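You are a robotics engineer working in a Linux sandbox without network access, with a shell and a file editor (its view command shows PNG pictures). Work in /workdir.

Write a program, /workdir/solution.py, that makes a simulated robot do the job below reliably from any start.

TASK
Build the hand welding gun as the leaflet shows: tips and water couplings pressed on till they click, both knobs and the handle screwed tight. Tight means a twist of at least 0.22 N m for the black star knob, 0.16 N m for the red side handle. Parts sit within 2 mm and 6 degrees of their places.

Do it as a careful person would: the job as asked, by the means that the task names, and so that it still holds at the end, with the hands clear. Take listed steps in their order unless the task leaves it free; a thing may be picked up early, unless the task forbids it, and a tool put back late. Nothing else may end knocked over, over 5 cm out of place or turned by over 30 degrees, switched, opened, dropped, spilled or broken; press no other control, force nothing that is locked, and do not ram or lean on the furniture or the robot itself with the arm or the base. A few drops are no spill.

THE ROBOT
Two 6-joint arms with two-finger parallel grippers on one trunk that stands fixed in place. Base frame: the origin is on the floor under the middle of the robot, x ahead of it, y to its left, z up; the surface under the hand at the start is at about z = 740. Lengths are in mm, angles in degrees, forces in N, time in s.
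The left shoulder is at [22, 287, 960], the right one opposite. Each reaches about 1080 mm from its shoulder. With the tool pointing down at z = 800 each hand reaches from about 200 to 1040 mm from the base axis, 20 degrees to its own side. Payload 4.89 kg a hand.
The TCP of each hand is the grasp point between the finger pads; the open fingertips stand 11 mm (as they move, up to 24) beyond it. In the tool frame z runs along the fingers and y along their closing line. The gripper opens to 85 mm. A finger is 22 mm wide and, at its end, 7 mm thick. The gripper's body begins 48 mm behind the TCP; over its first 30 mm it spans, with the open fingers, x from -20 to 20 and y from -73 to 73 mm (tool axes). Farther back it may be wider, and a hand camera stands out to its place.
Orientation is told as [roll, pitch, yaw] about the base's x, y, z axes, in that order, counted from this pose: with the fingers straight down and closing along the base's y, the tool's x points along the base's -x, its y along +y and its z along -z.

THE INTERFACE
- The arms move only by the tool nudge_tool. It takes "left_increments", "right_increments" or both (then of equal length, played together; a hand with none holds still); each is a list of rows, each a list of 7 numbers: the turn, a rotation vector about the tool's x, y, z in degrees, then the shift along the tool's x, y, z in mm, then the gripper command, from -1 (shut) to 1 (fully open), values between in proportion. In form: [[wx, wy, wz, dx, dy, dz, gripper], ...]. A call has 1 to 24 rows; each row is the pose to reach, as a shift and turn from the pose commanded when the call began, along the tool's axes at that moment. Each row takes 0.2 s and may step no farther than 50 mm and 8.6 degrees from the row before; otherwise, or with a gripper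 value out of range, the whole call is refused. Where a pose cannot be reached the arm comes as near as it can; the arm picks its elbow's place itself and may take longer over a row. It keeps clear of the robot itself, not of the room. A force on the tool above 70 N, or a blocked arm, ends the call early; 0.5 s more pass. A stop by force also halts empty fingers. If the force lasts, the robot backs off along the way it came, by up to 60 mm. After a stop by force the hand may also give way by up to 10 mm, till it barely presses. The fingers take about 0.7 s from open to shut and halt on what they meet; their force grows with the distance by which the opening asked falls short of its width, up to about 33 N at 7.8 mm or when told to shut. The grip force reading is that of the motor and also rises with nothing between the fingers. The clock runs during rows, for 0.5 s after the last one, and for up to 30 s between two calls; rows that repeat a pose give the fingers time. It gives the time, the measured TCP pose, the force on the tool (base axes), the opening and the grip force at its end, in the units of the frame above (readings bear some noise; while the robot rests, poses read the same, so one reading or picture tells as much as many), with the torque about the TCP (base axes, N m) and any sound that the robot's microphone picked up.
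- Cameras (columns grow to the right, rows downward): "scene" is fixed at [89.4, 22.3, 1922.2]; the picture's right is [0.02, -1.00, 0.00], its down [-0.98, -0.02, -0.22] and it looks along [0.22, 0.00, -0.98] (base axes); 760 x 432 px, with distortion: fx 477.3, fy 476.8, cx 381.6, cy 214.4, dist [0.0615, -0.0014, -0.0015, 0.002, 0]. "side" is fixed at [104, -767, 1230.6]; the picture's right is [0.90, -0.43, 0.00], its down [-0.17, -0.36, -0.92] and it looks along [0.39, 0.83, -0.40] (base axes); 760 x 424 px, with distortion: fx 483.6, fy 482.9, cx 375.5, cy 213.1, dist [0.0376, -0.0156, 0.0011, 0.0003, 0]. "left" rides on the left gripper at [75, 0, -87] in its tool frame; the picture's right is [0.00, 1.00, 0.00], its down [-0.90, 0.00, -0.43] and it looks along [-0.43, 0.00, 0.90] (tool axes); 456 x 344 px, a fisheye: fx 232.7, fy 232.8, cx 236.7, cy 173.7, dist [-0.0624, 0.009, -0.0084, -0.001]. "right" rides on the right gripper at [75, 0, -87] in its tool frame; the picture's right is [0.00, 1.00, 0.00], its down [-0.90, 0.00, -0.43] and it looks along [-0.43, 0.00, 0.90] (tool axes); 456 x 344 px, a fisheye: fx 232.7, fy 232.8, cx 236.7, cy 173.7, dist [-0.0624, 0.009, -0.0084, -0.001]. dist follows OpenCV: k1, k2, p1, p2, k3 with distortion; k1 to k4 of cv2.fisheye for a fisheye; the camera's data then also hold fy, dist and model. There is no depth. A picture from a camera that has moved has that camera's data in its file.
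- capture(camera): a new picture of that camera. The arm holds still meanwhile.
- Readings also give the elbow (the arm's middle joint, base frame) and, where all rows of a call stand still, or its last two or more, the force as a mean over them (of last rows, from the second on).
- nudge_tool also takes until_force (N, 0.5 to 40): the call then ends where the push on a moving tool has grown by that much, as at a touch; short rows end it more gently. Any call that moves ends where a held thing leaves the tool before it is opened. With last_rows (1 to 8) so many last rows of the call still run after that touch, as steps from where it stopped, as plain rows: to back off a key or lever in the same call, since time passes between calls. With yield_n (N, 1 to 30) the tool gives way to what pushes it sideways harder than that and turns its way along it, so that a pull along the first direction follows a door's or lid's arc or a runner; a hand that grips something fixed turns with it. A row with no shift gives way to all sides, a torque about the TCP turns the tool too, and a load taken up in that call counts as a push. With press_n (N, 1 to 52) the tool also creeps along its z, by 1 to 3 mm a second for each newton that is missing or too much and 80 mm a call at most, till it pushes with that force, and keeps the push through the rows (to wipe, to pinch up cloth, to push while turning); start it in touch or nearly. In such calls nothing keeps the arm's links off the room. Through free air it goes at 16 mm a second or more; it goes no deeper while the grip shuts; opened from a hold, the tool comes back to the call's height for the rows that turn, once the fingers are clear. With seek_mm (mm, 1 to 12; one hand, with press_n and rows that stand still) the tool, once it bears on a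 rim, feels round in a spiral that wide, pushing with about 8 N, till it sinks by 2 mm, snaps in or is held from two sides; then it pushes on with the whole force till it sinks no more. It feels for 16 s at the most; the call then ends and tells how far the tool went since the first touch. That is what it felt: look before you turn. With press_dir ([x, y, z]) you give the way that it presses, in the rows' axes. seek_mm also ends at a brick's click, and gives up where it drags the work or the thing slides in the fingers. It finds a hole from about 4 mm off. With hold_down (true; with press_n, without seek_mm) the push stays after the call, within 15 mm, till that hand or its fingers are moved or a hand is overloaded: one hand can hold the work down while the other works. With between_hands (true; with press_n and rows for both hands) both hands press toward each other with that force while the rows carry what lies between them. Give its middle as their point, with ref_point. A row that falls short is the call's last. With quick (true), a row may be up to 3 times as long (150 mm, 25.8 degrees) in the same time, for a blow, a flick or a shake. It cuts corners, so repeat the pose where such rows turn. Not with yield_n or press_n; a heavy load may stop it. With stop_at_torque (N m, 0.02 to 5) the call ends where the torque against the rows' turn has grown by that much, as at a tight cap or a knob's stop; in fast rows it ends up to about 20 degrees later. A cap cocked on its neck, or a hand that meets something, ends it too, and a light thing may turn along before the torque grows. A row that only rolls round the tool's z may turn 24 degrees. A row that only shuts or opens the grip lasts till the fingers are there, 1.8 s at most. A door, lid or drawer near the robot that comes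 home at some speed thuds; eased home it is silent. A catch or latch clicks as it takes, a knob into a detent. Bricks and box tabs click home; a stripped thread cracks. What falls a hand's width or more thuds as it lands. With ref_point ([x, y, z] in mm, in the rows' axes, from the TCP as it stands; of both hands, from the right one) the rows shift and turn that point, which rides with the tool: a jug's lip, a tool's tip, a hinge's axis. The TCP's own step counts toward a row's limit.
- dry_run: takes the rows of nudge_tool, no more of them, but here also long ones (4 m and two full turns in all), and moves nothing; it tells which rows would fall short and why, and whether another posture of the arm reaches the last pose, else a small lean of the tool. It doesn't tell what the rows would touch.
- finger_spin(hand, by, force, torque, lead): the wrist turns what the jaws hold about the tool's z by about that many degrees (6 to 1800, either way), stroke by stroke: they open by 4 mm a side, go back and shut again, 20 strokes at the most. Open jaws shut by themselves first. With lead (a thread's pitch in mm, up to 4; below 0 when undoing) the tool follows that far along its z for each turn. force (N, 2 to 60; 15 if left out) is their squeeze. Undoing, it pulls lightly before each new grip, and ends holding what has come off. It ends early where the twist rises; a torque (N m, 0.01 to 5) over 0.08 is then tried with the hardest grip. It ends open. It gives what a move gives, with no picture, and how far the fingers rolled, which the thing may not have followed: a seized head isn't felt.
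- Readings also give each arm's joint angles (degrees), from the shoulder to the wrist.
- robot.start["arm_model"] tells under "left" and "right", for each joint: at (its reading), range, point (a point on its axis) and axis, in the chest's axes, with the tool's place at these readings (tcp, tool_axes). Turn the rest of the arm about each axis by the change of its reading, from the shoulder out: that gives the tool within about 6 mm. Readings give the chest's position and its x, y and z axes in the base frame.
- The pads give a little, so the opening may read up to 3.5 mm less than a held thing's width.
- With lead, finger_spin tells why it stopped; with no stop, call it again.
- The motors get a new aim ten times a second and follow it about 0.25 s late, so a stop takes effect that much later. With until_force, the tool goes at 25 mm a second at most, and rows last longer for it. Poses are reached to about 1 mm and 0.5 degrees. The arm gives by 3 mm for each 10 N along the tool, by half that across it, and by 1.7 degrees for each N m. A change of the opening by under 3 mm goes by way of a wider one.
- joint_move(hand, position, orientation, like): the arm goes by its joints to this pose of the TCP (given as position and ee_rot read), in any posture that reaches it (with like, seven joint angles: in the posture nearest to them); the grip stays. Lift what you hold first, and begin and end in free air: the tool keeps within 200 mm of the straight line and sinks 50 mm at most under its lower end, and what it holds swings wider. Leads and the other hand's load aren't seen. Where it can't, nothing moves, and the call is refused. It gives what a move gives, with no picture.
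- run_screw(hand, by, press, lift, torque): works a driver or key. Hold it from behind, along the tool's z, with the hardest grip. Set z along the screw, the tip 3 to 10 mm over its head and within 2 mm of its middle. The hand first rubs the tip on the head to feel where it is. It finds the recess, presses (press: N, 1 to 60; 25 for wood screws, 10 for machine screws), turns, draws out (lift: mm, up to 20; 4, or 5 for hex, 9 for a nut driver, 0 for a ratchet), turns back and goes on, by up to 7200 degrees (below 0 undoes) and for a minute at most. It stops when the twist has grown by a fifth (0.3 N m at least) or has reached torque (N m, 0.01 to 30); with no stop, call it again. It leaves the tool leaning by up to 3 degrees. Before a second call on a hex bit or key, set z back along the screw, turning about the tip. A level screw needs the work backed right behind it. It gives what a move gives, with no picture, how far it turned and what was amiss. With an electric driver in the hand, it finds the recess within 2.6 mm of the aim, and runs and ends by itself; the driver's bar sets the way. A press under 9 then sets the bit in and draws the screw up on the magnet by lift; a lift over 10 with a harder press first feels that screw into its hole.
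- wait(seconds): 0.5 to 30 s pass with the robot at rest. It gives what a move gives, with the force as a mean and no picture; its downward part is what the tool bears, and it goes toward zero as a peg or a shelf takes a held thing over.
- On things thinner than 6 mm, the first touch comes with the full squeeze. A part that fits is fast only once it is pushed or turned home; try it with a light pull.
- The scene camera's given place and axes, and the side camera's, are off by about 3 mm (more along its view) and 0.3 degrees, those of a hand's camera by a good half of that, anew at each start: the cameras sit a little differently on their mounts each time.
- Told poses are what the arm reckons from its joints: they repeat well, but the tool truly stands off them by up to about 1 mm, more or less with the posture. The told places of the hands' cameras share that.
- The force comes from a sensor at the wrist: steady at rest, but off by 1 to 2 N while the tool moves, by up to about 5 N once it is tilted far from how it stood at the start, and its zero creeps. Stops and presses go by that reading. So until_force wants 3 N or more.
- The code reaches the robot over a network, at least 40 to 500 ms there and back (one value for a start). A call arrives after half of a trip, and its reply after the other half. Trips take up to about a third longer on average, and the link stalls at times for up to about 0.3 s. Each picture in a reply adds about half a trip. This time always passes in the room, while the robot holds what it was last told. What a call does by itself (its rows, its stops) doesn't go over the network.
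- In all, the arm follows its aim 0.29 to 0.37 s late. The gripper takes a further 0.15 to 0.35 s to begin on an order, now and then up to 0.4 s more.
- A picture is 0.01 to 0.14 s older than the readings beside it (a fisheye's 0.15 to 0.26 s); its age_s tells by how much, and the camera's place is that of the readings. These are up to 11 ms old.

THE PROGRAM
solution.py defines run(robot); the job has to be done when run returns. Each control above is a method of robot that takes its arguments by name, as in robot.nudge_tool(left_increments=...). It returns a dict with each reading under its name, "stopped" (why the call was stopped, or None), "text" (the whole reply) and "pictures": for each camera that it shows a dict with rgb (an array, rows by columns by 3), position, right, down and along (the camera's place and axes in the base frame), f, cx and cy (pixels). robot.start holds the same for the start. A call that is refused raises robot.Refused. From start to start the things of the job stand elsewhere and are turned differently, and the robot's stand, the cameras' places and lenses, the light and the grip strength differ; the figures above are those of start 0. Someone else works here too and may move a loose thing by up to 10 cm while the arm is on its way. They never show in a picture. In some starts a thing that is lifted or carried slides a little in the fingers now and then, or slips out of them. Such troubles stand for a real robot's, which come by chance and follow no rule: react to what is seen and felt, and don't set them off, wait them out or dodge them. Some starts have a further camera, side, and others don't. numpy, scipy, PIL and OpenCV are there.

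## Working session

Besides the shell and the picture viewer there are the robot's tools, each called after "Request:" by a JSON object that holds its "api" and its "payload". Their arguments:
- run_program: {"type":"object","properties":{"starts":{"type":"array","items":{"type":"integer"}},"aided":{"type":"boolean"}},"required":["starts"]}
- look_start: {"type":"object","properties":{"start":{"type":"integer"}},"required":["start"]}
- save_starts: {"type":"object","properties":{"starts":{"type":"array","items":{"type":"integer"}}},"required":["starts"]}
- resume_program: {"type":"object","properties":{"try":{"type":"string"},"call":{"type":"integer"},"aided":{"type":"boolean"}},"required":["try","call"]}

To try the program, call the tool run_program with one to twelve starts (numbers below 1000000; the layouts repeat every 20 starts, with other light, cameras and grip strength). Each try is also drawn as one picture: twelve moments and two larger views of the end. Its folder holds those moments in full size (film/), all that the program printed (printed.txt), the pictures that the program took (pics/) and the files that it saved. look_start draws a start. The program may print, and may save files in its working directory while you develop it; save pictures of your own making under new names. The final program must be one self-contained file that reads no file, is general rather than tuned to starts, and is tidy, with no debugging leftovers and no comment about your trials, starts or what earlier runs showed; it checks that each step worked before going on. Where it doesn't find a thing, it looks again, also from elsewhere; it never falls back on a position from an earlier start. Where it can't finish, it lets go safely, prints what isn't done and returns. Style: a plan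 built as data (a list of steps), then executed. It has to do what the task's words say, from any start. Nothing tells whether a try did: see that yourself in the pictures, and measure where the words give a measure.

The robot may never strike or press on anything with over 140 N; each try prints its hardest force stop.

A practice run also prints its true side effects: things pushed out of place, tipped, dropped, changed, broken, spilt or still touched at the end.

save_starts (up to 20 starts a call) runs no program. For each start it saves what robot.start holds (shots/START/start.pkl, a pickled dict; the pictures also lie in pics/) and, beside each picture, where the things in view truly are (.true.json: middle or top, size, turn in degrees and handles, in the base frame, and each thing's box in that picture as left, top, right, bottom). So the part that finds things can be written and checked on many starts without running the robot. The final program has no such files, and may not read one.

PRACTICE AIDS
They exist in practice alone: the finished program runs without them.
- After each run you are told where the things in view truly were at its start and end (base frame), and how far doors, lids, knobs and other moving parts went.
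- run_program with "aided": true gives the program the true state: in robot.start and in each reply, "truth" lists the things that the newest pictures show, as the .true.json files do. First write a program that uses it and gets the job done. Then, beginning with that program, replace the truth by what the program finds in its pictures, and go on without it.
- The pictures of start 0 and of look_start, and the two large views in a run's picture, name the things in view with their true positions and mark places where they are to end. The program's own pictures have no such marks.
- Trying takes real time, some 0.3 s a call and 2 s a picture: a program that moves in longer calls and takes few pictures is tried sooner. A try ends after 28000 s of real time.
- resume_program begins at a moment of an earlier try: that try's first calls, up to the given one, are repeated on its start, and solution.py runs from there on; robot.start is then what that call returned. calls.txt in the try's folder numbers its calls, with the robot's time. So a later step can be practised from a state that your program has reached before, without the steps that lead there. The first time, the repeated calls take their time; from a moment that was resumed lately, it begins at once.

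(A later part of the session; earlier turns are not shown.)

```bash
cd /workdir; cat src/d_vision.py src/dd_ground.py src/e_detect.py
```

```text
# ------------------------------------------------------------------ pictures

class View:
    """One picture of a hand's fisheye camera, with the place it was taken from."""

    def __init__(self, picture, side, tool, opening, mount):
        self.rgb = np.asarray(picture["rgb"], np.float32)
        self.focal = np.array([picture["f"], picture["fy"]])
        self.centre = np.array([picture["cx"], picture["cy"]])
        self.lens = np.r_[np.asarray(picture["dist"], float)[::-1], 1.0]
        axes = np.array([picture["right"], picture["down"], picture["along"]], float).T
        self.told = pose(picture["position"], Rotation.from_matrix(axes).as_matrix())
        self.side, self.tool, self.opening = side, tool, opening
        self.remount(mount)

    def remount(self, mount):
        self.frame = self.told @ mount
        self.eye = self.frame[:3, 3]
        height, width = self.rgb.shape[:2]
        clear = np.zeros((height, width), np.uint8)
        cv2.circle(clear, (width // 2, height // 2), int(0.485 * width), 1, -1)
        clear[:4] = clear[-4:] = 0
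        for x0, x1, y0, y1, z0, z1 in gripper_boxes(self.opening)[:-2]:
            corners = np.array(list(itertools.product((x0 - 1, x1 + 1), (y0 - 1, y1 + 1), (z0, z1 + 1))))
            outline = cv2.convexHull(self.project(apply(self.tool, corners)).astype(np.int32))
            cv2.fillConvexPoly(clear, outline, 0)
        self.clear = clear

    def pixels(self, local):
        """Pixels of points given in the camera's axes."""
        off_axis = np.hypot(local[..., 0], local[..., 1]) + 1e-9
        angle = np.minimum(np.arctan2(off_axis, local[..., 2]), 1.5)
        scale = angle * np.polyval(self.lens, angle ** 2) / off_axis
        return local[..., :2] * scale[..., None] * self.focal + self.centre

    def project(self, points):
        return self.pixels(apply(inverse(self.frame), points))

    def shows(self, pixels):
        return sample(self.clear, pixels, cv2.INTER_NEAREST) > 0

    def edge_offsets(self, pixels, normals, reach):
        """How far along each normal the likeliest edge lies, and how distinct it is (0 to 1)."""
        along = np.arange(-reach - 1.5, reach + 1.51, 0.5)
        lines = pixels[:, None] + along[None, :, None] * normals[:, None]
        sideways = (normals[:, ::-1] * (-1, 1))[:, None]
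        profile = sum(sample(self.rgb, lines + k * sideways, cv2.INTER_CUBIC) for k in (-1, 0, 1)) / 3
        slope = np.linalg.norm(profile[:, 3:] - profile[:, :-3], axis=2) / 1.5
        along = (along[3:] + along[:-3]) / 2
        before, here, after = slope[:, :-2], slope[:, 1:-1], slope[:, 2:]
        merit = np.where((here >= after) & (here > before),
                         here ** 0.7 * np.exp(-(along[1:-1] / reach) ** 2), 0)
        best = np.arange(len(pixels)), merit.argmax(1)
        a, b, c = before[best], here[best], after[best]
        found = merit[best] > 0
        offsets = along[1:-1][best[1]] + 0.25 * (a - c) / np.minimum(a - 2 * b + c, -1e-6)
        return np.where(found, offsets, 0), found * b ** 2 / (b ** 2 + 12.0 ** 2)


def sample(image, pixels, how=cv2.INTER_LINEAR):
    grid = np.asarray(pixels, np.float32)
    if grid.ndim == 2:
        return cv2.remap(image, grid[None], None, how)[0]
    return cv2.remap(image, grid, None, how)


def visible_edges(shape, view, local, blockers):
    """The edge points that a view shows of a shape at pose local (in the camera's axes)."""
    eye = inverse(local)[:3, 3]
    points, tangents = shape.edges(eye)
    pixels = view.pixels(apply(local, points))
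    keep = view.shows(pixels) & (np.abs((unit(eye - points) * tangents).sum(1)) < 0.95)
    keep[keep] = ~shape.hides(points[keep], eye)
    for other, place in blockers:
        into = inverse(place) @ view.frame
        keep[keep] = ~other.hides(apply(into @ local, points[keep]), into[:3, 3], 0.5)
    points, tangents, pixels = points[keep], tangents[keep], pixels[keep]
    direction = unit(view.pixels(apply(local, points + 0.1 * tangents)) - pixels)
    return points, pixels, direction[:, ::-1] * (1, -1)


def adjust(shape, views, local_pose, sigma, widest, blockers=()):
    """Finds the numbers for which local_pose(view, numbers) lays the shape on the pictures' edges.

    sigma tells how far each number may be from zero, widest how many pixels away an edge may be.
    Also gives the share of the edges that are borne out by the pictures.
    """
    sigma = np.asarray(sigma, float)
    free = np.flatnonzero(sigma)
    numbers, support = np.zeros(len(sigma)), 0.0
    stiffness = (0.6 / sigma[free]) ** 2
    for reach in np.geomspace(widest, 1.5, int(2.6 * np.log(widest)) + 1):
        slopes, misses, weights = [], [], []
        for view in views:
            points, pixels, normals = visible_edges(shape, view, local_pose(view, numbers), blockers)
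            if len(points) == 0:
                continue
            offsets, distinct = view.edge_offsets(pixels, normals, reach)
            moved = [view.pixels(apply(local_pose(view, numbers + 0.01 * np.eye(len(sigma))[k]), points))
                     for k in free]
            slopes.append(((np.array(moved) - pixels) * normals).sum(2).T / 0.01)
            misses.append(offsets)
            weights.append(distinct)
        if sum(map(len, misses)) < 12:
            return numbers, 0.0
        slopes, misses, weights = np.vstack(slopes), np.concatenate(misses), np.concatenate(weights)
        change = np.zeros(len(free))
        for softness in (1.0, 0.6, 0.4, 0.3, 0.25, 0.25):
            weight = weights / (1 + ((misses - slopes @ change) / (softness * reach)) ** 2)
            change = np.linalg.solve(slopes.T @ (slopes * weight[:, None]) + np.diag(stiffness),
                                     slopes.T @ (weight * misses) - stiffness * numbers[free])
        numbers[free] += change
        support = float(np.mean(weights * np.exp(-(misses - slopes @ change) ** 2)))
    return numbers, support


def fit(shape, guess, views, sigma, widest, about, blockers=()):
    """The pose near guess that suits the pictures best, and its support; sigma is in about's axes."""
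    relative = inverse(about) @ guess
    numbers, support = adjust(shape, views, lambda view, n: inverse(view.frame) @ about @ step(n) @ relative,
                              sigma, widest, blockers)
    return about @ step(numbers) @ relative, support


# ------------------------------------------------------------------ obstacles

class Ground:
    """The height of whatever stands on the bench, on a millimetre grid."""

    ORIGIN, SIZE = np.array([-100, -1100]), np.array([1700, 2400])

    def __init__(self, things):
        self.grown = {0: np.full(self.SIZE, TABLE, np.float32)}
        for thing in things:
            self.add(thing)

    def _under(self, thing):
        origin, heights, _ = thing.kind.shape.relief(thing.frame)
        x, y = np.clip(origin - self.ORIGIN, 0, self.SIZE - heights.shape)
        return self.grown[0][x:x + heights.shape[0], y:y + heights.shape[1]], heights

    def add(self, thing):
        window, heights = self._under(thing)
        np.maximum(window, heights, out=window, casting="unsafe")

    def is_taken(self, thing):
        """Whether something else stands on much of a thing's place."""
        window, heights = self._under(thing)
        return np.mean(window[heights > 0] > TABLE) > 0.35

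    def headroom(self, points, margin):
        """How far some points could sink before one meets an obstacle, widened by margin."""
        if margin not in self.grown:
            disc = cv2.getStructuringElement(cv2.MORPH_ELLIPSE, (2 * margin + 1,) * 2)
            self.grown[margin] = cv2.dilate(self.grown[0], disc)
        x, y = np.clip(points[:, :2] + 0.5 - self.ORIGIN, 0, self.SIZE - 1).astype(int).T
        return float((points[:, 2] - self.grown[margin][x, y]).min())


# ------------------------------------------------------------------ finding things by colour and outline

# Each material from shade to glare, in multiples of the bench's colour.
BENCH_SHADES = [(0.55, 0.55, 0.55), (1.25, 1.25, 1.26)]
MATERIALS = {
    "black": [(0.12, 0.115, 0.12), (0.9, 0.84, 0.9)],
    "steel": [(0.8, 0.76, 0.79), (3.0, 2.83, 3.0)],
    "cream": [(1.1, 1.0, 0.94), (3.0, 2.76, 2.7)],
    "copper": [(0.6, 0.33, 0.22), (1.7, 1.08, 0.83), (3.6, 2.7, 2.2)],
    "brass": [(0.5, 0.38, 0.15), (1.55, 1.25, 0.72), (3.0, 2.6, 1.7)],
    "yellow": [(1.2, 0.9, 0.3), (2.1, 1.66, 0.68), (3.0, 2.4, 1.1)],
    "red": [(0.7, 0.13, 0.12), (1.45, 0.5, 0.45), (1.9, 1.0, 1.0)],
    "blue": [(0.2, 0.35, 0.8), (0.65, 0.83, 1.4), (1.1, 1.25, 1.8)],
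    "navy": [(0.35, 0.42, 0.55), (0.95, 1.0, 1.17)],
    "teal": [(0.45, 0.53, 0.57), (1.1, 1.15, 1.23)],
}
CHANNEL = {name: k for k, name in enumerate(["any", *MATERIALS])}      # "any" is all but the bench
CELL, STOREY = 2.0, 4.0             # grid of the search, across and upward
HALF_SHEET = 200                    # pixels for 45 degrees in a view turned to look straight down


def bench_colour(views):
    """The colour that the bench has in one camera's pictures."""
    return np.median([np.median(v.rgb[40:190, 130:330].reshape(-1, 3), 0) for v in views], 0)


def materials_of(rgb, bench):
    """For each pixel and material, how much better that material suits it than the bench does."""
    def tone(colours):
        logs = np.log(colours + 0.08 * bench) - np.log(bench)
        return np.c_[logs.mean(1), logs[:, 0] - logs[:, 1], logs[:, 2] - logs[:, 1]].astype(np.float32)

    pixels, likeness = tone(rgb), []
    for shades in [BENCH_SHADES, *MATERIALS.values()]:
        shades = np.exp(ndimage.zoom(np.log(shades), (12 / len(shades), 1), order=1))
        tones = tone(np.minimum(shades * bench, 255.0))
        spread = 0.022 + 0.2 * np.linalg.norm(tones[:, 1:], axis=1)
        weights = np.c_[np.full(len(tones), 0.12), spread, spread].astype(np.float32) ** -2
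        gaps = weights @ pixels.T ** 2 - 2 * (weights * tones) @ pixels.T + (weights * tones ** 2).sum(1)[:, None]
        likeness.append((1 + gaps.min(0) / 6) ** -4)
    likeness = np.array(likeness).T
    rivals = likeness[:, :1] + 0.03
    shares = likeness / (likeness + rivals)
    shares[:, 0] = 1 - likeness[:, 0] / (rivals[:, 0] + likeness[:, 1:].max(1) / 2)
    return shares


class Evidence:
    """The materials that some views show above a stretch of the bench, known things left out."""

    def __init__(self, views, bench, low, high, known=()):
        self.origin = np.floor(np.array(low) / CELL).astype(int)
        self.size = np.ceil(np.array(high) / CELL).astype(int) - self.origin
        self.views, self.storeys = views, {}
        self.sheets = [self._sheet(view, bench[view.side], known) for view in views]

    @staticmethod
    def _sheet(view, bench, known):
        """The view as seen straight down: weighted material shares, and last the weight (0 to 255)."""
        slopes = np.stack(np.mgrid[-HALF_SHEET:HALF_SHEET, -HALF_SHEET:HALF_SHEET], -1) / HALF_SHEET
        rays = unit(np.dstack([slopes, -np.ones(slopes.shape[:2])]))
        pixels = view.project(view.eye + rays)
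        weight = view.shows(pixels) * np.round(255 * np.clip((-rays[..., 2] - 0.69) / 0.31, 0, 1) ** 2)
        for thing in known:
            for solid in thing.kind.shape.solids:
                corners = apply(thing.frame, solid.corners) - view.eye
                corners = HALF_SHEET * (1 + corners[:, 1::-1] / np.maximum(-corners[:, 2:], 10))
                outline = cv2.convexHull(np.round(corners).astype(np.int32))
                cv2.polylines(cv2.fillConvexPoly(weight, outline, 0), [outline], True, 0, 3)
        seen = weight > 0
        sheet = np.zeros((*weight.shape, len(CHANNEL) + 1), np.uint8)
        sheet[seen, :-1] = materials_of(sample(view.rgb, pixels)[seen], bench) * weight[seen, None] + 0.5
        sheet[..., -1] = weight
        return sheet

    def storey(self, level):
        """Material shares (0 to 255) on the grid at one height; middling where nothing is seen."""
        if level not in self.storeys:
            total = np.zeros((*self.size, len(CHANNEL) + 1), np.float32) + 0.004
            total[..., -1] = 0.01
            for view, sheet in zip(self.views, self.sheets):
                reach = (view.eye[2] - TABLE - level * STOREY) / CELL
                foot = view.eye[:2] / CELL - self.origin
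                low, high = np.clip([foot - reach, foot + reach], 0, self.size).astype(int)
                if np.all(high > low):
                    x, y = HALF_SHEET * (1 + (low - foot) / reach)
                    mapping = np.array([[HALF_SHEET / reach, 0, y], [0, HALF_SHEET / reach, x]])
                    total[low[0]:high[0], low[1]:high[1]] += np.float32(100 / reach ** 2) * cv2.warpAffine(
                        sheet, mapping, tuple(map(int, high - low))[::-1], flags=cv2.INTER_LINEAR | cv2.WARP_INVERSE_MAP)
            self.storeys[level] = (255 * total[..., :-1] / total[..., -1:]).astype(np.uint8)
        return self.storeys[level]

    def share(self, cells, height, colour):
        """Share of a material at grid cells, 0 to 1."""
        x, y = np.clip(cells[..., 0], 0, self.size[0] - 1), np.clip(cells[..., 1], 0, self.size[1] - 1)
        return self.storey(round(height / STOREY))[x, y, CHANNEL[colour]] / np.float32(255)

    def score(self, kind, frame):
        """How well the colours suit a resting thing at one pose."""
        rest = kind.rest_of(frame)
        places, heights, colours, inside = stencil(kind, rest)
        cells = np.round(apply(frame @ inverse(kind.rests[rest]), np.c_[places, heights])[:, :2] / CELL).astype(int)
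        shares = np.array([self.share(*point) for point in zip(cells - self.origin, heights, colours)])
        return np.where(inside, shares, 1 - shares).mean()

    def search(self, kind, rest, count):
        """The likeliest few poses of a kind of thing lying in one of its rests, with their scores."""
        places, heights, colours, inside = stencil(kind, rest)
        period = kind.period_at(kind.rests[rest])
        yaws = np.arange(-period / 2, period / 2, np.clip(250 / kind.radius, 2, 15)) if period else np.zeros(1)
        if kind is LEAFLET:
            yaws = yaws[np.abs(yaws) < 40]
        offsets = np.round(np.einsum("aij,pj->pai", turn(yaws[:, None] * UP)[:, :2, :2], places - places[0]) / CELL)
        offsets, coarse = offsets.astype(np.int16), 1 + (kind.radius > 150)
        first = self.storey(round(heights[0] / STOREY))[::coarse, ::coarse, CHANNEL[colours[0]]]
        cells = coarse * np.argwhere(first > 115).astype(np.int16)
        turns = np.tile(np.arange(len(yaws), dtype=np.int16), len(cells))
        cells, scores = np.repeat(cells, len(yaws), 0), np.zeros(len(turns), np.float32)
        for k in range(len(places)):
            share = self.share(cells + offsets[k, turns], heights[k], colours[k])
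            scores += (share if inside[k] else 1 - share) / len(places)
            if k % 6 == 5 and len(scores) > 4000:
                best = np.argpartition(-scores, len(scores) // 2)[:len(scores) // 2]
                cells, turns, scores = cells[best], turns[best], scores[best]
        found = []
        while len(found) < count and np.any(scores > 0.58):
            k = scores.argmax()
            frame = flat(*(cells[k] + self.origin) * CELL, TABLE, yaws[turns[k]]) @ flat(*-places[0], 0)
            found.append((frame @ kind.rests[rest], scores[k]))
            alike = (period < 360) | (np.abs(wrap(yaws[turns] - yaws[turns[k]])) < 100)
            scores[alike & (np.linalg.norm(cells - cells[k], axis=1) * CELL < min(6 + kind.radius / 2, 35))] = 0
        return found


@functools.cache
def stencil(kind, rest):
    """Test points of a resting thing: place, height, material, and whether it should be there."""
    frame = kind.rests[rest]
    origin, heights, colours = kind.shape.relief(frame, border=6)
    gap, nearest = ndimage.distance_transform_edt(colours == "", return_indices=True)
    holes = [apply(frame, centre)[:2] - origin for centre, _ in kind.shape.holes] if abs(frame[2, 2]) > 0.99 else []
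    grid = np.stack(np.indices(heights.shape), -1)
    whole = heights < 90
    for centre, (_, radius) in zip(holes, kind.shape.holes):
        whole &= np.linalg.norm(grid - centre, axis=2) > radius + 0.5

    def scatter(mask, count):
        cells = np.argwhere(mask)
        chosen = [cells[ndimage.distance_transform_edt(mask)[mask].argmax()]]
        distance = np.full(len(cells), np.inf)
        while len(chosen) < min(count, len(cells)):
            distance = np.minimum(distance, np.linalg.norm(cells - chosen[-1], axis=1))
            chosen.append(cells[distance.argmax()])
        return chosen

    areas = {c: ndimage.binary_erosion(whole & (colours == c), iterations=2 if kind.radius > 30 else 1)
             for c in dict.fromkeys(solid.colour for solid in kind.shape.solids)}
    areas = sorted((area for area in areas.values() if area.sum() > 12), key=lambda area: -area.sum())
    total = sum(area.sum() ** 0.5 for area in areas)
    points = [(k / 48 * total / area.sum() ** 0.5, cell, True) for area in areas
              for k, cell in enumerate(scatter(area, round(48 * area.sum() ** 0.5 / total)))]
    rim = (gap > 3) & (gap <= 4.5) & whole[tuple(nearest)]
    points += [((k + 1) / 32, cell, False) for k, cell in enumerate(scatter(rim, 32))]
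    points += [(0.3, np.round(centre).astype(int), False) for centre in holes for _ in range(8 // len(holes))]
    _, cells, inside = zip(*sorted(points, key=lambda point: point[0]))
    source = tuple(nearest[(slice(None), *np.transpose(cells))])
    return np.array(cells) + origin, heights[source], colours[source], inside


def best_views(views, point, count):
    """The views that show a point largest and most squarely."""
    def worth(view):
        away = view.eye - point
        return view.shows(view.project([point]))[0] * unit(away)[2] ** 2 / np.linalg.norm(away)

    return sorted((view for view in views if worth(view) > 0), key=worth)[-count:]


def refit(thing, views, others, slack=4.0):
    """A resting thing's pose as the views show it, and its support; slack is how far off it may be."""
    kind, middle = thing.kind, thing.middle
    blockers = [(other.kind.shape, other.frame) for other in others
                if np.linalg.norm(other.middle - middle) < other.kind.radius + kind.radius + 60]
    turning = slack * 100 / max(kind.radius, 30) if kind.period_at(thing.frame) else 0
    scale = max((view.focal[0] / np.linalg.norm(view.eye - middle) for view in views), default=1)
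    widest = np.clip(1.5 * slack * scale, 3, 12)
    return fit(kind.shape, thing.frame, views, (slack, slack, 0, 0, 0, turning), widest, pose(middle), blockers)


def tips_in(tray, evidence):
    """The ways in which a tray may hold tips, scored by whether copper shows there."""
    for y, yaw in itertools.product(GROOVES, (0, 180)):
        groove = tray.frame @ flat(0, y, TIP_IN_TRAY, yaw)
        cells = np.round(apply(groove, [(x, 0, 0) for x in (-4, 0, 4)])[:, :2] / CELL).astype(int) - evidence.origin
        copper, cream = (evidence.share(cells, TIP_IN_TRAY + 4, colour).mean() for colour in ("copper", "cream"))
        yield groove @ step((-TIP.middle[2], 0, 0, 0, 90, 0)), 0.3 + 0.5 * copper / max(copper, cream, 0.01)


def right_way_round(tip, view):
    """How likely a tip's ends are as supposed, from 0 to 1: its mouth is a dark hole and its nose is not."""
    eye = apply(inverse(tip.frame), view.eye) - TIP.middle
    if np.linalg.norm(eye) > 230 or abs(unit(eye)[2]) < 0.3:
        return 1.0
    along = np.sign(eye[2]) * np.arange(TIP.middle[2], -4.5, -0.5)[:, None, None] * UP
    points = TIP.middle + along + np.array([[-2], [0], [2]]) * unit(np.cross(eye, UP))
    brightness = sample(view.rgb, view.project(apply(tip.frame, points))).mean((1, 2)) + 1
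    nose = 2 * brightness[:13].min() / np.median(brightness[18:])
    return min(nose if eye[2] > 0 else 1 / nose, 1.0)


def sightings(evidence, kind, count, known, expected):
    """Candidates for a kind of thing, rated by both colour and outline."""
    trays = [thing for thing in known if thing.kind is TRAY]
    guesses = [(frame, score, 15 if kind.radius > 150 else 4) for rest in range(len(kind.rests))
               for frame, score in evidence.search(kind, rest, count + (2 if kind.radius < 30 else 5))]
    if kind in (LONG_ARM, SHORT_ARM):
        guesses += [(frame @ pose((x, 0, 0)), score, 4) for frame, score, _ in guesses[:3] for x in (-20, -10, 10, 20)]
    guesses += [(thing.frame, max(evidence.score(kind, thing.frame), 0.7), 2) for thing in expected if thing.kind is kind]
    guesses = [guess for guess in guesses if not any(tray.covers(apply(guess[0], kind.middle)) for tray in trays)]
    if kind is TIP:
        guesses += [(frame, score, 3) for tray in trays for frame, score in tips_in(tray, evidence)]
    for frame, score, slack in guesses:
        thing = Thing(kind, frame)
        views = best_views(evidence.views, thing.middle, 4)
        thing.frame, support = refit(thing, views, known, slack)
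        likely = [right_way_round(thing, view) for view in views if kind is TIP]
        thing.merit = (score - 0.45) * support * min(likely, default=1) * 0.85 ** kind.rest_of(frame)
        yield thing


def find(views, bench, low, high, wanted, known, expected=(), least=0.06):
    """The things of a list of kinds that the views show between two corners, beside the known ones."""
    wanted, found = list(wanted), []
    for smallest in (150, 30, 0):
        kinds = [kind for kind in dict.fromkeys(wanted) if kind.radius >= smallest]
        if not kinds:
            continue
        solid = [thing for thing in known + found if thing.kind is not TRAY]
        evidence, ground = Evidence(views, bench, low, high, solid), Ground(solid)
        candidates = [thing for kind in kinds
                      for thing in sightings(evidence, kind, wanted.count(kind), known + found, expected)]
        for thing in sorted(candidates, key=lambda thing: -thing.merit):
            if thing.merit > least and thing.kind in wanted and not ground.is_taken(thing):
                wanted.remove(thing.kind)
                found.append(thing)
                ground.add(thing)
        wanted = [kind for kind in wanted if kind.radius < smallest]
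    return found
```

```bash
cd /workdir; cat src/f_arm.py src/g_plan.py src/h_scene.py
```

```text
# ------------------------------------------------------------------ one arm

POINTING_DOWN = np.diag([-1.0, 1.0, -1.0])
FULLY_OPEN = 85.0
CAMERA = (75, 0, -87)               # in the tool's frame

# swing and twist are the turns of the first and the last joint; wrist holds the middles of the wrist's
# joints, the flange last; strain tells how near the arm is to its limits.
Posture = namedtuple("Posture", "swing twist wrist strain")


class Trouble(Exception):
    """A step did not go as it should."""


def hand_at(position, yaw=0.0, pitch=0.0):
    """A tool pose; with a positive pitch the camera swings down toward the bench."""
    return pose(position, turn((0, 0, yaw)) @ turn((0, pitch, 0)) @ POINTING_DOWN)


def lean_of(tool):
    """How far the fingers are from pointing straight down."""
    return np.degrees(np.arccos(np.clip(-tool[..., 2, 2], -1, 1)))


class Arm:
    def __init__(self, robot, side):
        self.robot, self.side = robot, side
        self.mount = np.eye(4)          # correction of the camera's told place
        self.jig = None                 # the jig's pose as this arm reckons it
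        self.asked = FULLY_OPEN         # opening last asked for
        self._take(robot.start)
        self.aim, self.arrivals = self.tool, 6      # the commanded pose; readings it rests on
        self._measure(robot.start)

    def _measure(self, start):
        """Takes the lengths of the links from the robot's model of itself."""
        model = start["arm_model"][self.side]
        chest = pose(start["chest position"], np.array(start["chest axes"], float).T)
        used = [k for k, axis in enumerate(model["axis"]) if np.any(axis)]
        axes = unit(np.array(model["axis"], float)[used] @ chest[:3, :3].T)
        self.base, shoulder, elbow, wrist, knuckle, flange = apply(chest, np.array(model["point"], float)[used])
        hinge, down = axes[1], self.tool[:3, 2]
        link = unit(np.cross(hinge, down))
        self.offset = (knuckle - self.base) @ hinge
        self.handedness = np.sign(np.cross(flange - self.base, hinge)[2])
        self.link, self.hand = (flange - knuckle) @ link, (self.position - flange) @ down
        self.stretch = sum(np.linalg.norm(np.cross(b - a, hinge)) for a, b in ((shoulder, elbow), (elbow, wrist)))
        self.roll = bearing(link @ self.tool[:3, :3]) - model["at"][-1] * axes[-1, 2]

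    def _take(self, reply):
        side = self.side
        rotation = Rotation.from_euler("xyz", reply[side + "_ee_rot"], degrees=True).as_matrix()
        self.tool = pose(reply[side + "_position"], rotation @ POINTING_DOWN)
        self.force = np.array(reply[side + "_ft_force"], float)
        self.torque = np.array(reply[side + "_wrist_torque"], float)
        self.opening = float(reply[side + "_gripper_width"])
        self.stopped, self.text = reply.get("stopped"), reply.get("text", "")

    def _order(self, control, **arguments):
        try:
            self._take(control(**arguments))
        except self.robot.Refused as refusal:
            raise Trouble(f"the robot refused: {refusal}") from refusal

    @property
    def position(self):
        return self.tool[:3, 3].copy()

    def solve(self, target):
        """The posture that reaches a tool pose; None if the pose is too far, too near or twisted too much."""
        down = target[:3, 2]
        flange = target[:3, 3] - self.hand * down
        out = flange - self.base
        radius = np.hypot(out[0], out[1])
        room = max(radius - 274, min(radius - 241, out[0] + 0.7 * abs(out[1]) - 297))      # from the arm's pedestal
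        if room < 0:
            return None
        swing = np.radians(bearing(out)) + self.handedness * np.arccos(self.offset / radius)
        hinge = np.array([np.cos(swing), np.sin(swing), 0])
        link = unit(np.array([hinge[1] * down[2], -hinge[0] * down[2], hinge[0] * down[1] - hinge[1] * down[0]]))
        knuckle = flange - self.link * link
        wrist = knuckle - self.offset * hinge
        twist = wrap(bearing(link @ target[:3, :3]) - self.roll)
        if np.linalg.norm(wrist - self.base) > 0.985 * self.stretch or abs(twist) > 166:
            return None
        to_other = np.linalg.norm(flange[:2] - self.base[:2] * (1, -1))
        strain = (twist / 170) ** 4 + max(10 - room, 0) / 3 + max(300 - to_other, 0) / 10
        return Posture(np.degrees(swing), twist, np.array([wrist, knuckle, flange]), strain)

    def way_to(self, target, start=None, stride=35.0, twist=7.5):
        """Poses that lead to target: straight, but round the arm's own base and within the wrist's range."""
        start = self.aim if start is None else start
        spin = yaw_of(target @ inverse(start))
        first, last = self.solve(start), self.solve(target)
        if first and last:
            spin += 360 * round((wrap(last.swing - first.swing) + last.twist - first.twist - spin) / 360)
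        lean = turn_of(turn((0, 0, -spin)) @ target[:3, :3] @ start[:3, :3].T)
        line = np.linspace(start[:3, 3], target[:3, 3], 200)
        out = (line - self.base) * (1, 1, 0)
        radii = np.linalg.norm(out, axis=1, keepdims=True)
        line += unit(out) * np.maximum(min(340, radii[0, 0], radii[-1, 0]) - radii, 0)
        lengths = np.r_[0, np.cumsum(np.linalg.norm(np.diff(line, axis=0), axis=1) + 1e-9)]
        count = int(max(lengths[-1] / stride, (abs(spin) + np.linalg.norm(lean)) / twist)) + 1
        return [pose([np.interp(t * lengths[-1], lengths, line[:, k]) for k in range(3)],
                     turn((0, 0, t * spin)) @ turn(t * lean) @ start[:3, :3]) for t in np.arange(1, count + 1) / count]

    def _rows(self, poses):
        rows, last = [], np.zeros(3)
        for relative in (inverse(self.aim) @ p for p in poses):
            short = turn_of(relative)
            last = min(short, short - 360 * unit(short), key=lambda vector: np.linalg.norm(vector - last))
            rows.append([*map(float, last), *map(float, relative[:3, 3]), 2 * self.asked / FULLY_OPEN - 1])
        return {self.side + "_increments": rows}

    def would_reach(self, poses):
        """Asks the robot whether the arm can pass through these poses."""
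        path = [self.aim]
        for target in poses:
            path += self.way_to(target, path[-1], stride=400, twist=90)
        try:
            return "would fall short" not in self.robot.dry_run(**self._rows(path[1:]))["text"]
        except self.robot.Refused:
            return True

    def _arrived(self, goal):
        """Keeps track of the commanded pose, which is lost whenever a move ends somewhere else."""
        miss = None if goal is None else np.r_[self.position - goal[:3, 3], turn_of(self.tool @ inverse(goal))]
        if miss is None or np.abs(miss).max() > 1.5:
            self.aim, self.arrivals = self.tool, 0
        else:
            self.arrivals = min(self.arrivals + 1, 6)
            miss /= self.arrivals
            self.aim = pose(goal[:3, 3] + miss[:3], turn(miss[3:]) @ goal[:3, :3])

    def play(self, poses, opening=None, **options):
        """Runs through a list of tool poses; only a move that feels its way may be stopped."""
        if opening is not None:
            self.asked = float(np.clip(opening, 0, FULLY_OPEN))
        for first in range(0, len(poses), 24):
            stretch = poses[first:first + 24]
            moves = any(not np.allclose(p, self.aim) for p in stretch)
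            self._order(self.robot.nudge_tool, **self._rows(stretch), **options)
            if self.stopped or "press_n" in options:
                self._arrived(None)
            elif moves:
                self._arrived(stretch[-1])
            if self.stopped and (not options or "left the tool" in self.stopped):
                raise Trouble(self.stopped)
            if self.stopped:
                break

    def move(self, target, opening=None, stride=35.0, **options):
        self.play(self.way_to(target, stride=stride) + [target], opening, **options)

    def grip(self, opening):
        self.play([self.aim], opening)

    def feel(self, target, force=4.5):
        """Moves toward target until something is touched; tells how far short of it the hand is."""
        direction = unit(target[:3, 3] - self.position)
        self.move(target, stride=4.5, until_force=force)
        return float((target[:3, 3] - self.position) @ direction)

    def press(self, direction, force, rows=4, **options):
        self.play([self.aim] * rows, press_n=force, press_dir=list(map(float, direction @ self.aim[:3, :3])), **options)

    def spin(self, **options):
        """Turns what the fingers hold, stroke by stroke; tells how far they rolled."""
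        self._order(self.robot.finger_spin, hand=self.side, **options)
        self._arrived(None)
        self.asked = self.opening if options["by"] > 0 else 0.0
        return sum(map(float, re.findall(r"fingers rolled: -?([\d.]+)", self.text)))

    def heard(self, *sounds):
        return any(sound in line for line in self.text.splitlines() if line.startswith("heard") for sound in sounds)

    def look(self):
        picture = self.robot.capture(camera=self.side)["pictures"][self.side]
        return View(picture, self.side, self.tool, self.opening, self.mount)


# ------------------------------------------------------------------ choosing how to hold a part

Hold = namedtuple("Hold", "cost frame width")               # frame: the tool in the part's frame
Berth = namedtuple("Berth", "cost part tool opening drop")  # a hand on a part that rests or sits somewhere
Way = namedtuple("Way", "cost arm hold take put")

ROOM = ((0.0, 8, 6), (0.7, 6, 4), (2.0, 4, 2), (5.0, 3, 1))     # cost, gap of each open finger, margin round the hand
CLEARANCE = 1.4                                                 # below the hand
STRAIGHT_DOWN = np.zeros(3)                                     # a run-up of nothing
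STEEPEST = 68                                                   # lean of the fingers
BALL = 75 * unit(np.array([(x, y, z) for x, y, z in itertools.product((-1, 0, 1), (-1, 0, 1), (-1, 0)) if x or y or z]))


@functools.cache
def gripper_corners(opening):
    return np.array([corner for box in gripper_boxes(opening) for corner in itertools.product(box[:2], box[2:4], box[4:])])


@functools.cache
def hand_skin(opening):
    """Points on the outside of the hand, in the tool's frame."""
    points = []
    for box in gripper_boxes(opening):
        spacing = 4 if box[5] > -20 else 8
        sides = [np.linspace(low, high, int((high - low) / spacing) + 2) for low, high in zip(box[::2], box[1::2])]
        grid = np.stack(np.meshgrid(*sides, indexing="ij"), -1)
        outside = np.ones(grid.shape[:3], bool)
        outside[1:-1, 1:-1, 1:-1] = False
        points.append(grid[outside])
    return np.vstack(points)


@functools.cache
def closing_skin(width, opening):
    """The same for all the room that the fingers sweep between two openings."""
    fingers = hand_skin(width)
    return np.vstack([hand_skin(opening), fingers[fingers[:, 2] > -15]])


@functools.cache
def holds_of(kind, dragging=False):
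    holds, attitudes = [], [like for rest in kind.rests for like in kind.alike(rest)[:6]]
    for rank, grip in enumerate(kind.ends if dragging else kind.grips):
        for pitch, flip, offset, depth in itertools.product(
                range(-180, 180, 15), (0, 180)[:1 + (kind.period == 360)], (0, 3, -3, 6, -6, 8, -8), grip.depths):
            frame = (step((*grip.point, *grip.turned)) @ hand_at((0, 0, 0), flip, pitch)
                     @ pose((offset, 0, depth - reach_of_fingers(grip.width))))
            if any(lean_of(like @ frame) < STEEPEST for like in attitudes):
                skin = apply(frame, closing_skin(grip.width + 5, min(grip.width + 16, FULLY_OPEN)))
                if kind.shape.distance(skin[np.linalg.norm(skin - kind.middle, axis=1) < kind.radius + 45]).min() > 0.5:
                    holds.append(Hold(0.5 * min(rank, 2) + (depth < grip.depths[0]) + offset ** 2 / 24, frame, grip.width))
    return holds


def least_costs(holds, frames, drop=0.0):
    """What each hold costs at the least on a part in one of some poses, for its lean; endless if the bench is in the way."""
    tools = np.array(frames)[:, None] @ np.array([hold.frame for hold in holds])
    corners = np.array([gripper_corners(hold.width) for hold in holds])
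    lowest = np.einsum("fhj,hcj->fhc", tools[..., 2, :3], corners).min(-1) + tools[..., 2, 3]
    return np.where(lowest + drop < TABLE + CLEARANCE, np.inf, lean_cost(tools)).min(0)


def lean_cost(tools):
    lean = lean_of(tools)
    return np.where(lean < STEEPEST, 1.5 * (lean / 15) ** 1.3, np.inf)


def cost_of(option):
    return option.cost if option else np.inf


def is_like(posture, other):
    """Whether a posture is next to another, or near it and yet more strained."""
    return np.linalg.norm(posture.wrist[-1] - other.wrist[-1]) < (60 if posture.strain > other.strain > 1 else 15)


class Planner:
    """Finds ways for the arms to take a part and put it somewhere, among some obstacles."""

    def __init__(self, obstacles, arm_costs, barred, tried):
        self.ground, self.arm_costs = Ground(obstacles), arm_costs
        self.barred, self.tried = barred, tried
        self.takes = {}

    def options(self, arm, hold, frames, twist):
        """The poses of a part at which an arm could hold it so, the handiest first."""
        options = []
        for part in frames:
            tool = part @ hold.frame
            posture = lean_of(tool) < STEEPEST and arm.solve(tool)
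            if posture and not any(other is arm and is_like(posture, bad) for other, bad in self.barred):
                cost = lean_cost(tool) + abs(posture.twist - twist) / 400 + posture.strain
                options.append((cost + 2 * sum(is_near(tool, other, 10, 25) for other in self.tried), part, tool, posture))
        return sorted(options, key=lambda option: option[0])

    def berth(self, arm, hold, frames, twist, run_up=None, drop=0.0):
        """The cheapest of several like poses of a part, or None; it may be let go up to drop above its pose."""
        best = None
        for cost, part, tool, posture in self.options(arm, hold, frames, twist):
            if cost >= cost_of(best):
                break
            lowest = apply(tool, gripper_corners(hold.width))[:, 2].min()
            if lowest + drop < TABLE + CLEARANCE or self.ground.headroom((posture.wrist[:, None] + BALL).reshape(-1, 3), 15) < 0:
                continue
            line_of_sight = apply(tool, np.linspace(CAMERA, (0, 0, 15), 25))
            cost += 2 * (run_up is None and self.ground.headroom(line_of_sight, 1) < 0)
            for extra, gap, margin in ROOM:
                opening = min(hold.width + 2 * gap, FULLY_OPEN)
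                points = apply(tool, closing_skin(hold.width, opening))
                if run_up is not None and run_up.any():
                    points = np.vstack([points, apply(tool, hand_skin(hold.width)) + run_up])
                short = max(CLEARANCE - self.ground.headroom(points, margin), 0)
                if short <= drop and cost + extra + 3 * short ** 0.5 < cost_of(best):
                    best = Berth(cost + extra + 3 * short ** 0.5, part, tool, opening, short)
                if short == 0:
                    break
        return best

    def take(self, arm, hold, thing):
        """The berth from which an arm can take a thing with a hold, or None."""
        key = (arm, hold.frame.tobytes(), thing)
        if key not in self.takes:
            present = arm.solve(arm.aim)
            self.takes[key] = self.berth(arm, hold, thing.kind.alike(thing.frame), present.twist if present else 0)
        return self.takes[key]

    def way(self, thing, goals=None, run_up=STRAIGHT_DOWN, drop=0.0, holds=None, limit=np.inf):
        """The cheapest way to bring a thing to one of some poses (or just to take it), or None."""
        holds, best = holds_of(thing.kind) if holds is None else holds, None
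        bounds = least_costs(holds, thing.kind.alike(thing.frame)[:6]) + [hold.cost for hold in holds]
        if goals:
            bounds += least_costs(holds, goals[:6], drop)
        for bound, hold in sorted(zip(bounds, holds), key=lambda pair: pair[0]):
            for arm, arm_cost in self.arm_costs.items():
                take = bound + arm_cost < limit and self.take(arm, hold, thing)
                put = take and goals and self.berth(arm, hold, goals, arm.solve(take.tool).twist, run_up, drop)
                if take and (put or not goals):
                    cost = arm_cost + hold.cost + take.cost + (put.cost if goals else 0)
                    if cost < limit:
                        best, limit = Way(cost, arm, hold, take, put), cost
        return best


def is_near(first, second, distance, angle):
    return (np.linalg.norm(first[:3, 3] - second[:3, 3]) < distance
            and np.linalg.norm(turn_of(inverse(first) @ second)) < angle)


# ------------------------------------------------------------------ knowing the bench

SURVEY_HEIGHT = TABLE + 300
SURVEY_LINES = {"left": (750, 500, 250), "right": (0, -250, -500)}
# Where a camera is calibrated from: the hand's yaw and pitch, and its offset from a landmark's middle.
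CALIBRATION = ((0, 0, 0, 10), (80, 10, 0, -25), (120, -10, 0, 55), (-40, 20, 25, 10), (-80, 0, 0, 75), (-120, 10, 0, -45))


class Scene:
    """The two arms, and what is known of the things on the bench."""

    def __init__(self, robot):
        self.arms = [Arm(robot, side) for side in ("left", "right")]
        self.active = None          # the arm that is out over the bench
        self.jig, self.fixed, self.loose, self.mounted = None, [], [], []
        self.load = None            # the thing in the active hand, with its pose in the tool's frame
        self.bench = {}

    def things(self, without=None):
        built = [Thing(kind, self.jig.frame @ seat) for kind, seat in self.mounted]
        return [thing for thing in [self.jig, *self.fixed, *built, *self.loose] if thing not in (None, without)]

    def use(self, arm):
        """Makes room for an arm by parking the other."""
        if arm is not self.active:
            self.park()
            self.active = arm
        if arm.jig is not None:
            self.jig.frame = arm.jig

    def park(self):
        if self.active:
            self.travel(self.active, hand_at((80, np.sign(self.active.base[1]) * 770, SURVEY_HEIGHT)), FULLY_OPEN)
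            self.active = None

    def outline(self, arm, opening=None):
        """Points on the hand and its load, in the tool's frame."""
        points = [hand_skin(round(width)) for width in {arm.opening, opening or arm.opening}]
        if self.load:
            points.append(apply(self.load.frame, self.load.kind.skin))
        return np.vstack(points)

    def raised(self, arm, tool, opening=None, room=10.0, margin=6):
        """A tool pose, lifted until the hand and its load have room below them."""
        short = room - Ground(self.things()).headroom(apply(tool, self.outline(arm, opening)), margin)
        return shifted(tool, max(short, 0) * UP)

    def travel(self, arm, target, opening=None):
        """Takes a hand to target: up, over whatever stands in the way, and down."""
        self.use(arm)
        ground, outline = Ground(self.things()), self.outline(arm, opening)
        level = max(tool[2, 3] + 12 - ground.headroom(apply(tool, outline), 15)
                    for tool in [arm.aim] + arm.way_to(target, stride=15, twist=4))
        if not self.load and not is_near(arm.aim, pose((*target[:2, 3], arm.aim[2, 3]), arm.aim[:3, :3]), 30, 1):
            level = max(level, TABLE + 120)
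        crossing = [shifted(tool, max(level - tool[2, 3], 0) * UP) for tool in [arm.aim] + arm.way_to(target)]
        arm.play(arm.way_to(crossing[0], stride=25) + crossing[1:] + arm.way_to(target, crossing[-1], 25) + [target],
                 opening)
        if not is_near(arm.tool, target, 4, 3):
            raise Trouble("the hand did not get to its place")

    def views_from(self, arm, tools):
        views = []
        for tool in tools:
            if arm.solve(tool):
                with contextlib.suppress(Trouble):
                    self.travel(arm, tool, FULLY_OPEN)
                views.append(arm.look())
        return views

    def sweep(self, arm, distances):
        """Pictures of an arm's half of the bench from high up."""
        lines = enumerate(SURVEY_LINES[arm.side])
        return self.views_from(arm, [hand_at((x, y, SURVEY_HEIGHT)) for k, y in lines for x in distances[::(-1) ** k]])

    def calibrate(self, arm, landmark):
        """Finds how a hand's camera truly sits, from views of one thing; gives that thing's pose, or None."""
        tools = [hand_at((*landmark.middle[:2] + (x, y), TABLE + 150) + turn((0, 0, yaw)) @ (15 + 3 * pitch, 0, 0), yaw, pitch)
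                 for yaw, pitch, x, y in CALIBRATION]
        tools = [tool for tool in tools if arm.solve(tool)]
        if len(tools) < 4:
            return None
        views = self.views_from(arm, tools)
        numbers, support = adjust(
            landmark.kind.shape, views, lambda view, n: inverse(view.told @ step(n[:6])) @ landmark.frame @ step(n[6:]),
            (2, 2, 2, 0.2, 0.2, 0.2, 5, 5, 1, 0, 0, 3), 12)
        log("calibrated", arm.side, landmark.kind.name, numbers, support)
        if support < 0.5:
            return None
        arm.mount = step(numbers[:6])
        return landmark.frame @ step(numbers[6:])

    def workspace(self):
        """Two corners of the stretch of bench that the parts lie on."""
        corners = apply(self.jig.frame, [(-700, -295, 0), (640, 295, 0)])[:, :2]
        return corners.min(0), corners.max(0)

    def survey(self, parts):
        """Finds the jig, calibrates the cameras on it, and finds the parts and whatever stands about."""
        self.active = self.arms[1]
        views = []
        for distances in ((330, 500, 670), (415, 585, 755)):
            views += [view for arm in self.arms for view in self.sweep(arm, distances)]
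            self.bench = {arm.side: bench_colour([view for view in views if view.side == arm.side]) for arm in self.arms}
            self.jig = next(iter(find(views, self.bench, (200, -600), (1000, 800), [JIG], [])), None)
            if self.jig:
                break
        else:
            raise Trouble("the jig is nowhere to be seen")
        far = self.jig.frame[0, 3] + 170
        views += [view for arm in self.arms[::-1] for view in self.sweep(arm, (min(far, 830),) if far > 720 else ())]
        self.take_stock(views, [LEAFLET, RACK])
        for arm in self.arms[::-1]:
            arm.jig = self.calibrate(arm, self.jig)
            if arm.jig is None:
                any(self.calibrate(arm, thing) is not None for thing in self.fixed if thing.kind is RACK)
        if all(arm.jig is None for arm in self.arms):
            raise Trouble("the jig cannot be measured")
        self.use(self.active)
        for view in views:
            view.remount(next(arm.mount for arm in self.arms if arm.side == view.side))
        self.take_stock(views, [LEAFLET, RACK, TRAY, *parts])
        for thing in self.fixed[1:] + self.loose:
            log("found", thing.kind.name, thing.middle, yaw_of(thing.frame), thing.frame[2, 2], thing.merit)

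    def take_stock(self, views, kinds):
        backdrop = Thing(BACKDROP, self.jig.frame)
        found = find(views, self.bench, *self.workspace(), kinds, [self.jig, backdrop])
        self.fixed = [backdrop] + [thing for thing in found if not thing.kind.grips]
        self.loose = [thing for thing in found if thing.kind.grips]

    def views_around(self, point):
        """Pictures of one spot from three sides, by whichever arm reaches it best."""
        tools = [hand_at((*point[:2], TABLE + 170), yaw) for yaw in (-110, 0, 110)]
        arm = max(self.arms, key=lambda arm: sum(bool(arm.solve(tool)) for tool in tools) + (arm is self.active) / 2)
        self.use(arm)
        return self.views_from(arm, [self.raised(arm, tool, FULLY_OPEN, 15, 15) for tool in tools])

    def search(self, kind, near=None):
        """Looks for a part near a point, and then all over the bench."""
        low, high = self.workspace()
        found = []
        if near is not None:
            found = find(self.views_around(near), self.bench, np.maximum(near[:2] - 230, low),
                         np.minimum(near[:2] + 230, high), [kind], self.things(), least=0.1)
        if not found:
            distances = np.linspace(low[0] + 100, min(high[0] - 130, 830), 4)
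            views = [view for arm in self.arms for view in self.sweep(arm, distances)]
            found = find(views, self.bench, low, high, [kind], self.things())
        if not found:
            raise Trouble(f"the {kind.name} is nowhere to be seen")
        log("refound", kind.name, found[0].middle, found[0].frame[:3, 2], found[0].merit)
        self.loose += found
        return found[0]

    def check_on(self, thing, view):
        """Brings a loose thing's pose, and its neighbours', up to date from a close view; tells if it is there."""
        others, middle = self.things(thing), thing.middle[:2]
        seen = find([view], self.bench, middle - 130, middle + 130, [thing.kind], others, [thing])
        log("close look", thing.kind.name, [(t.middle - thing.middle, t.frame[:3, 2], yaw_of(t.frame), t.merit) for t in seen])
        if not seen or (seen[0].merit < 0.12 and np.linalg.norm(seen[0].middle - thing.middle) > 8):
            return False
        thing.frame = seen[0].frame
        for other in self.loose:
            if other is not thing and np.linalg.norm(other.middle[:2] - middle) < other.kind.radius + 60:
                frame, support = refit(other, [view], self.things(other), 2)
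                if support > 0.5:
                    other.frame = frame
        return True
```

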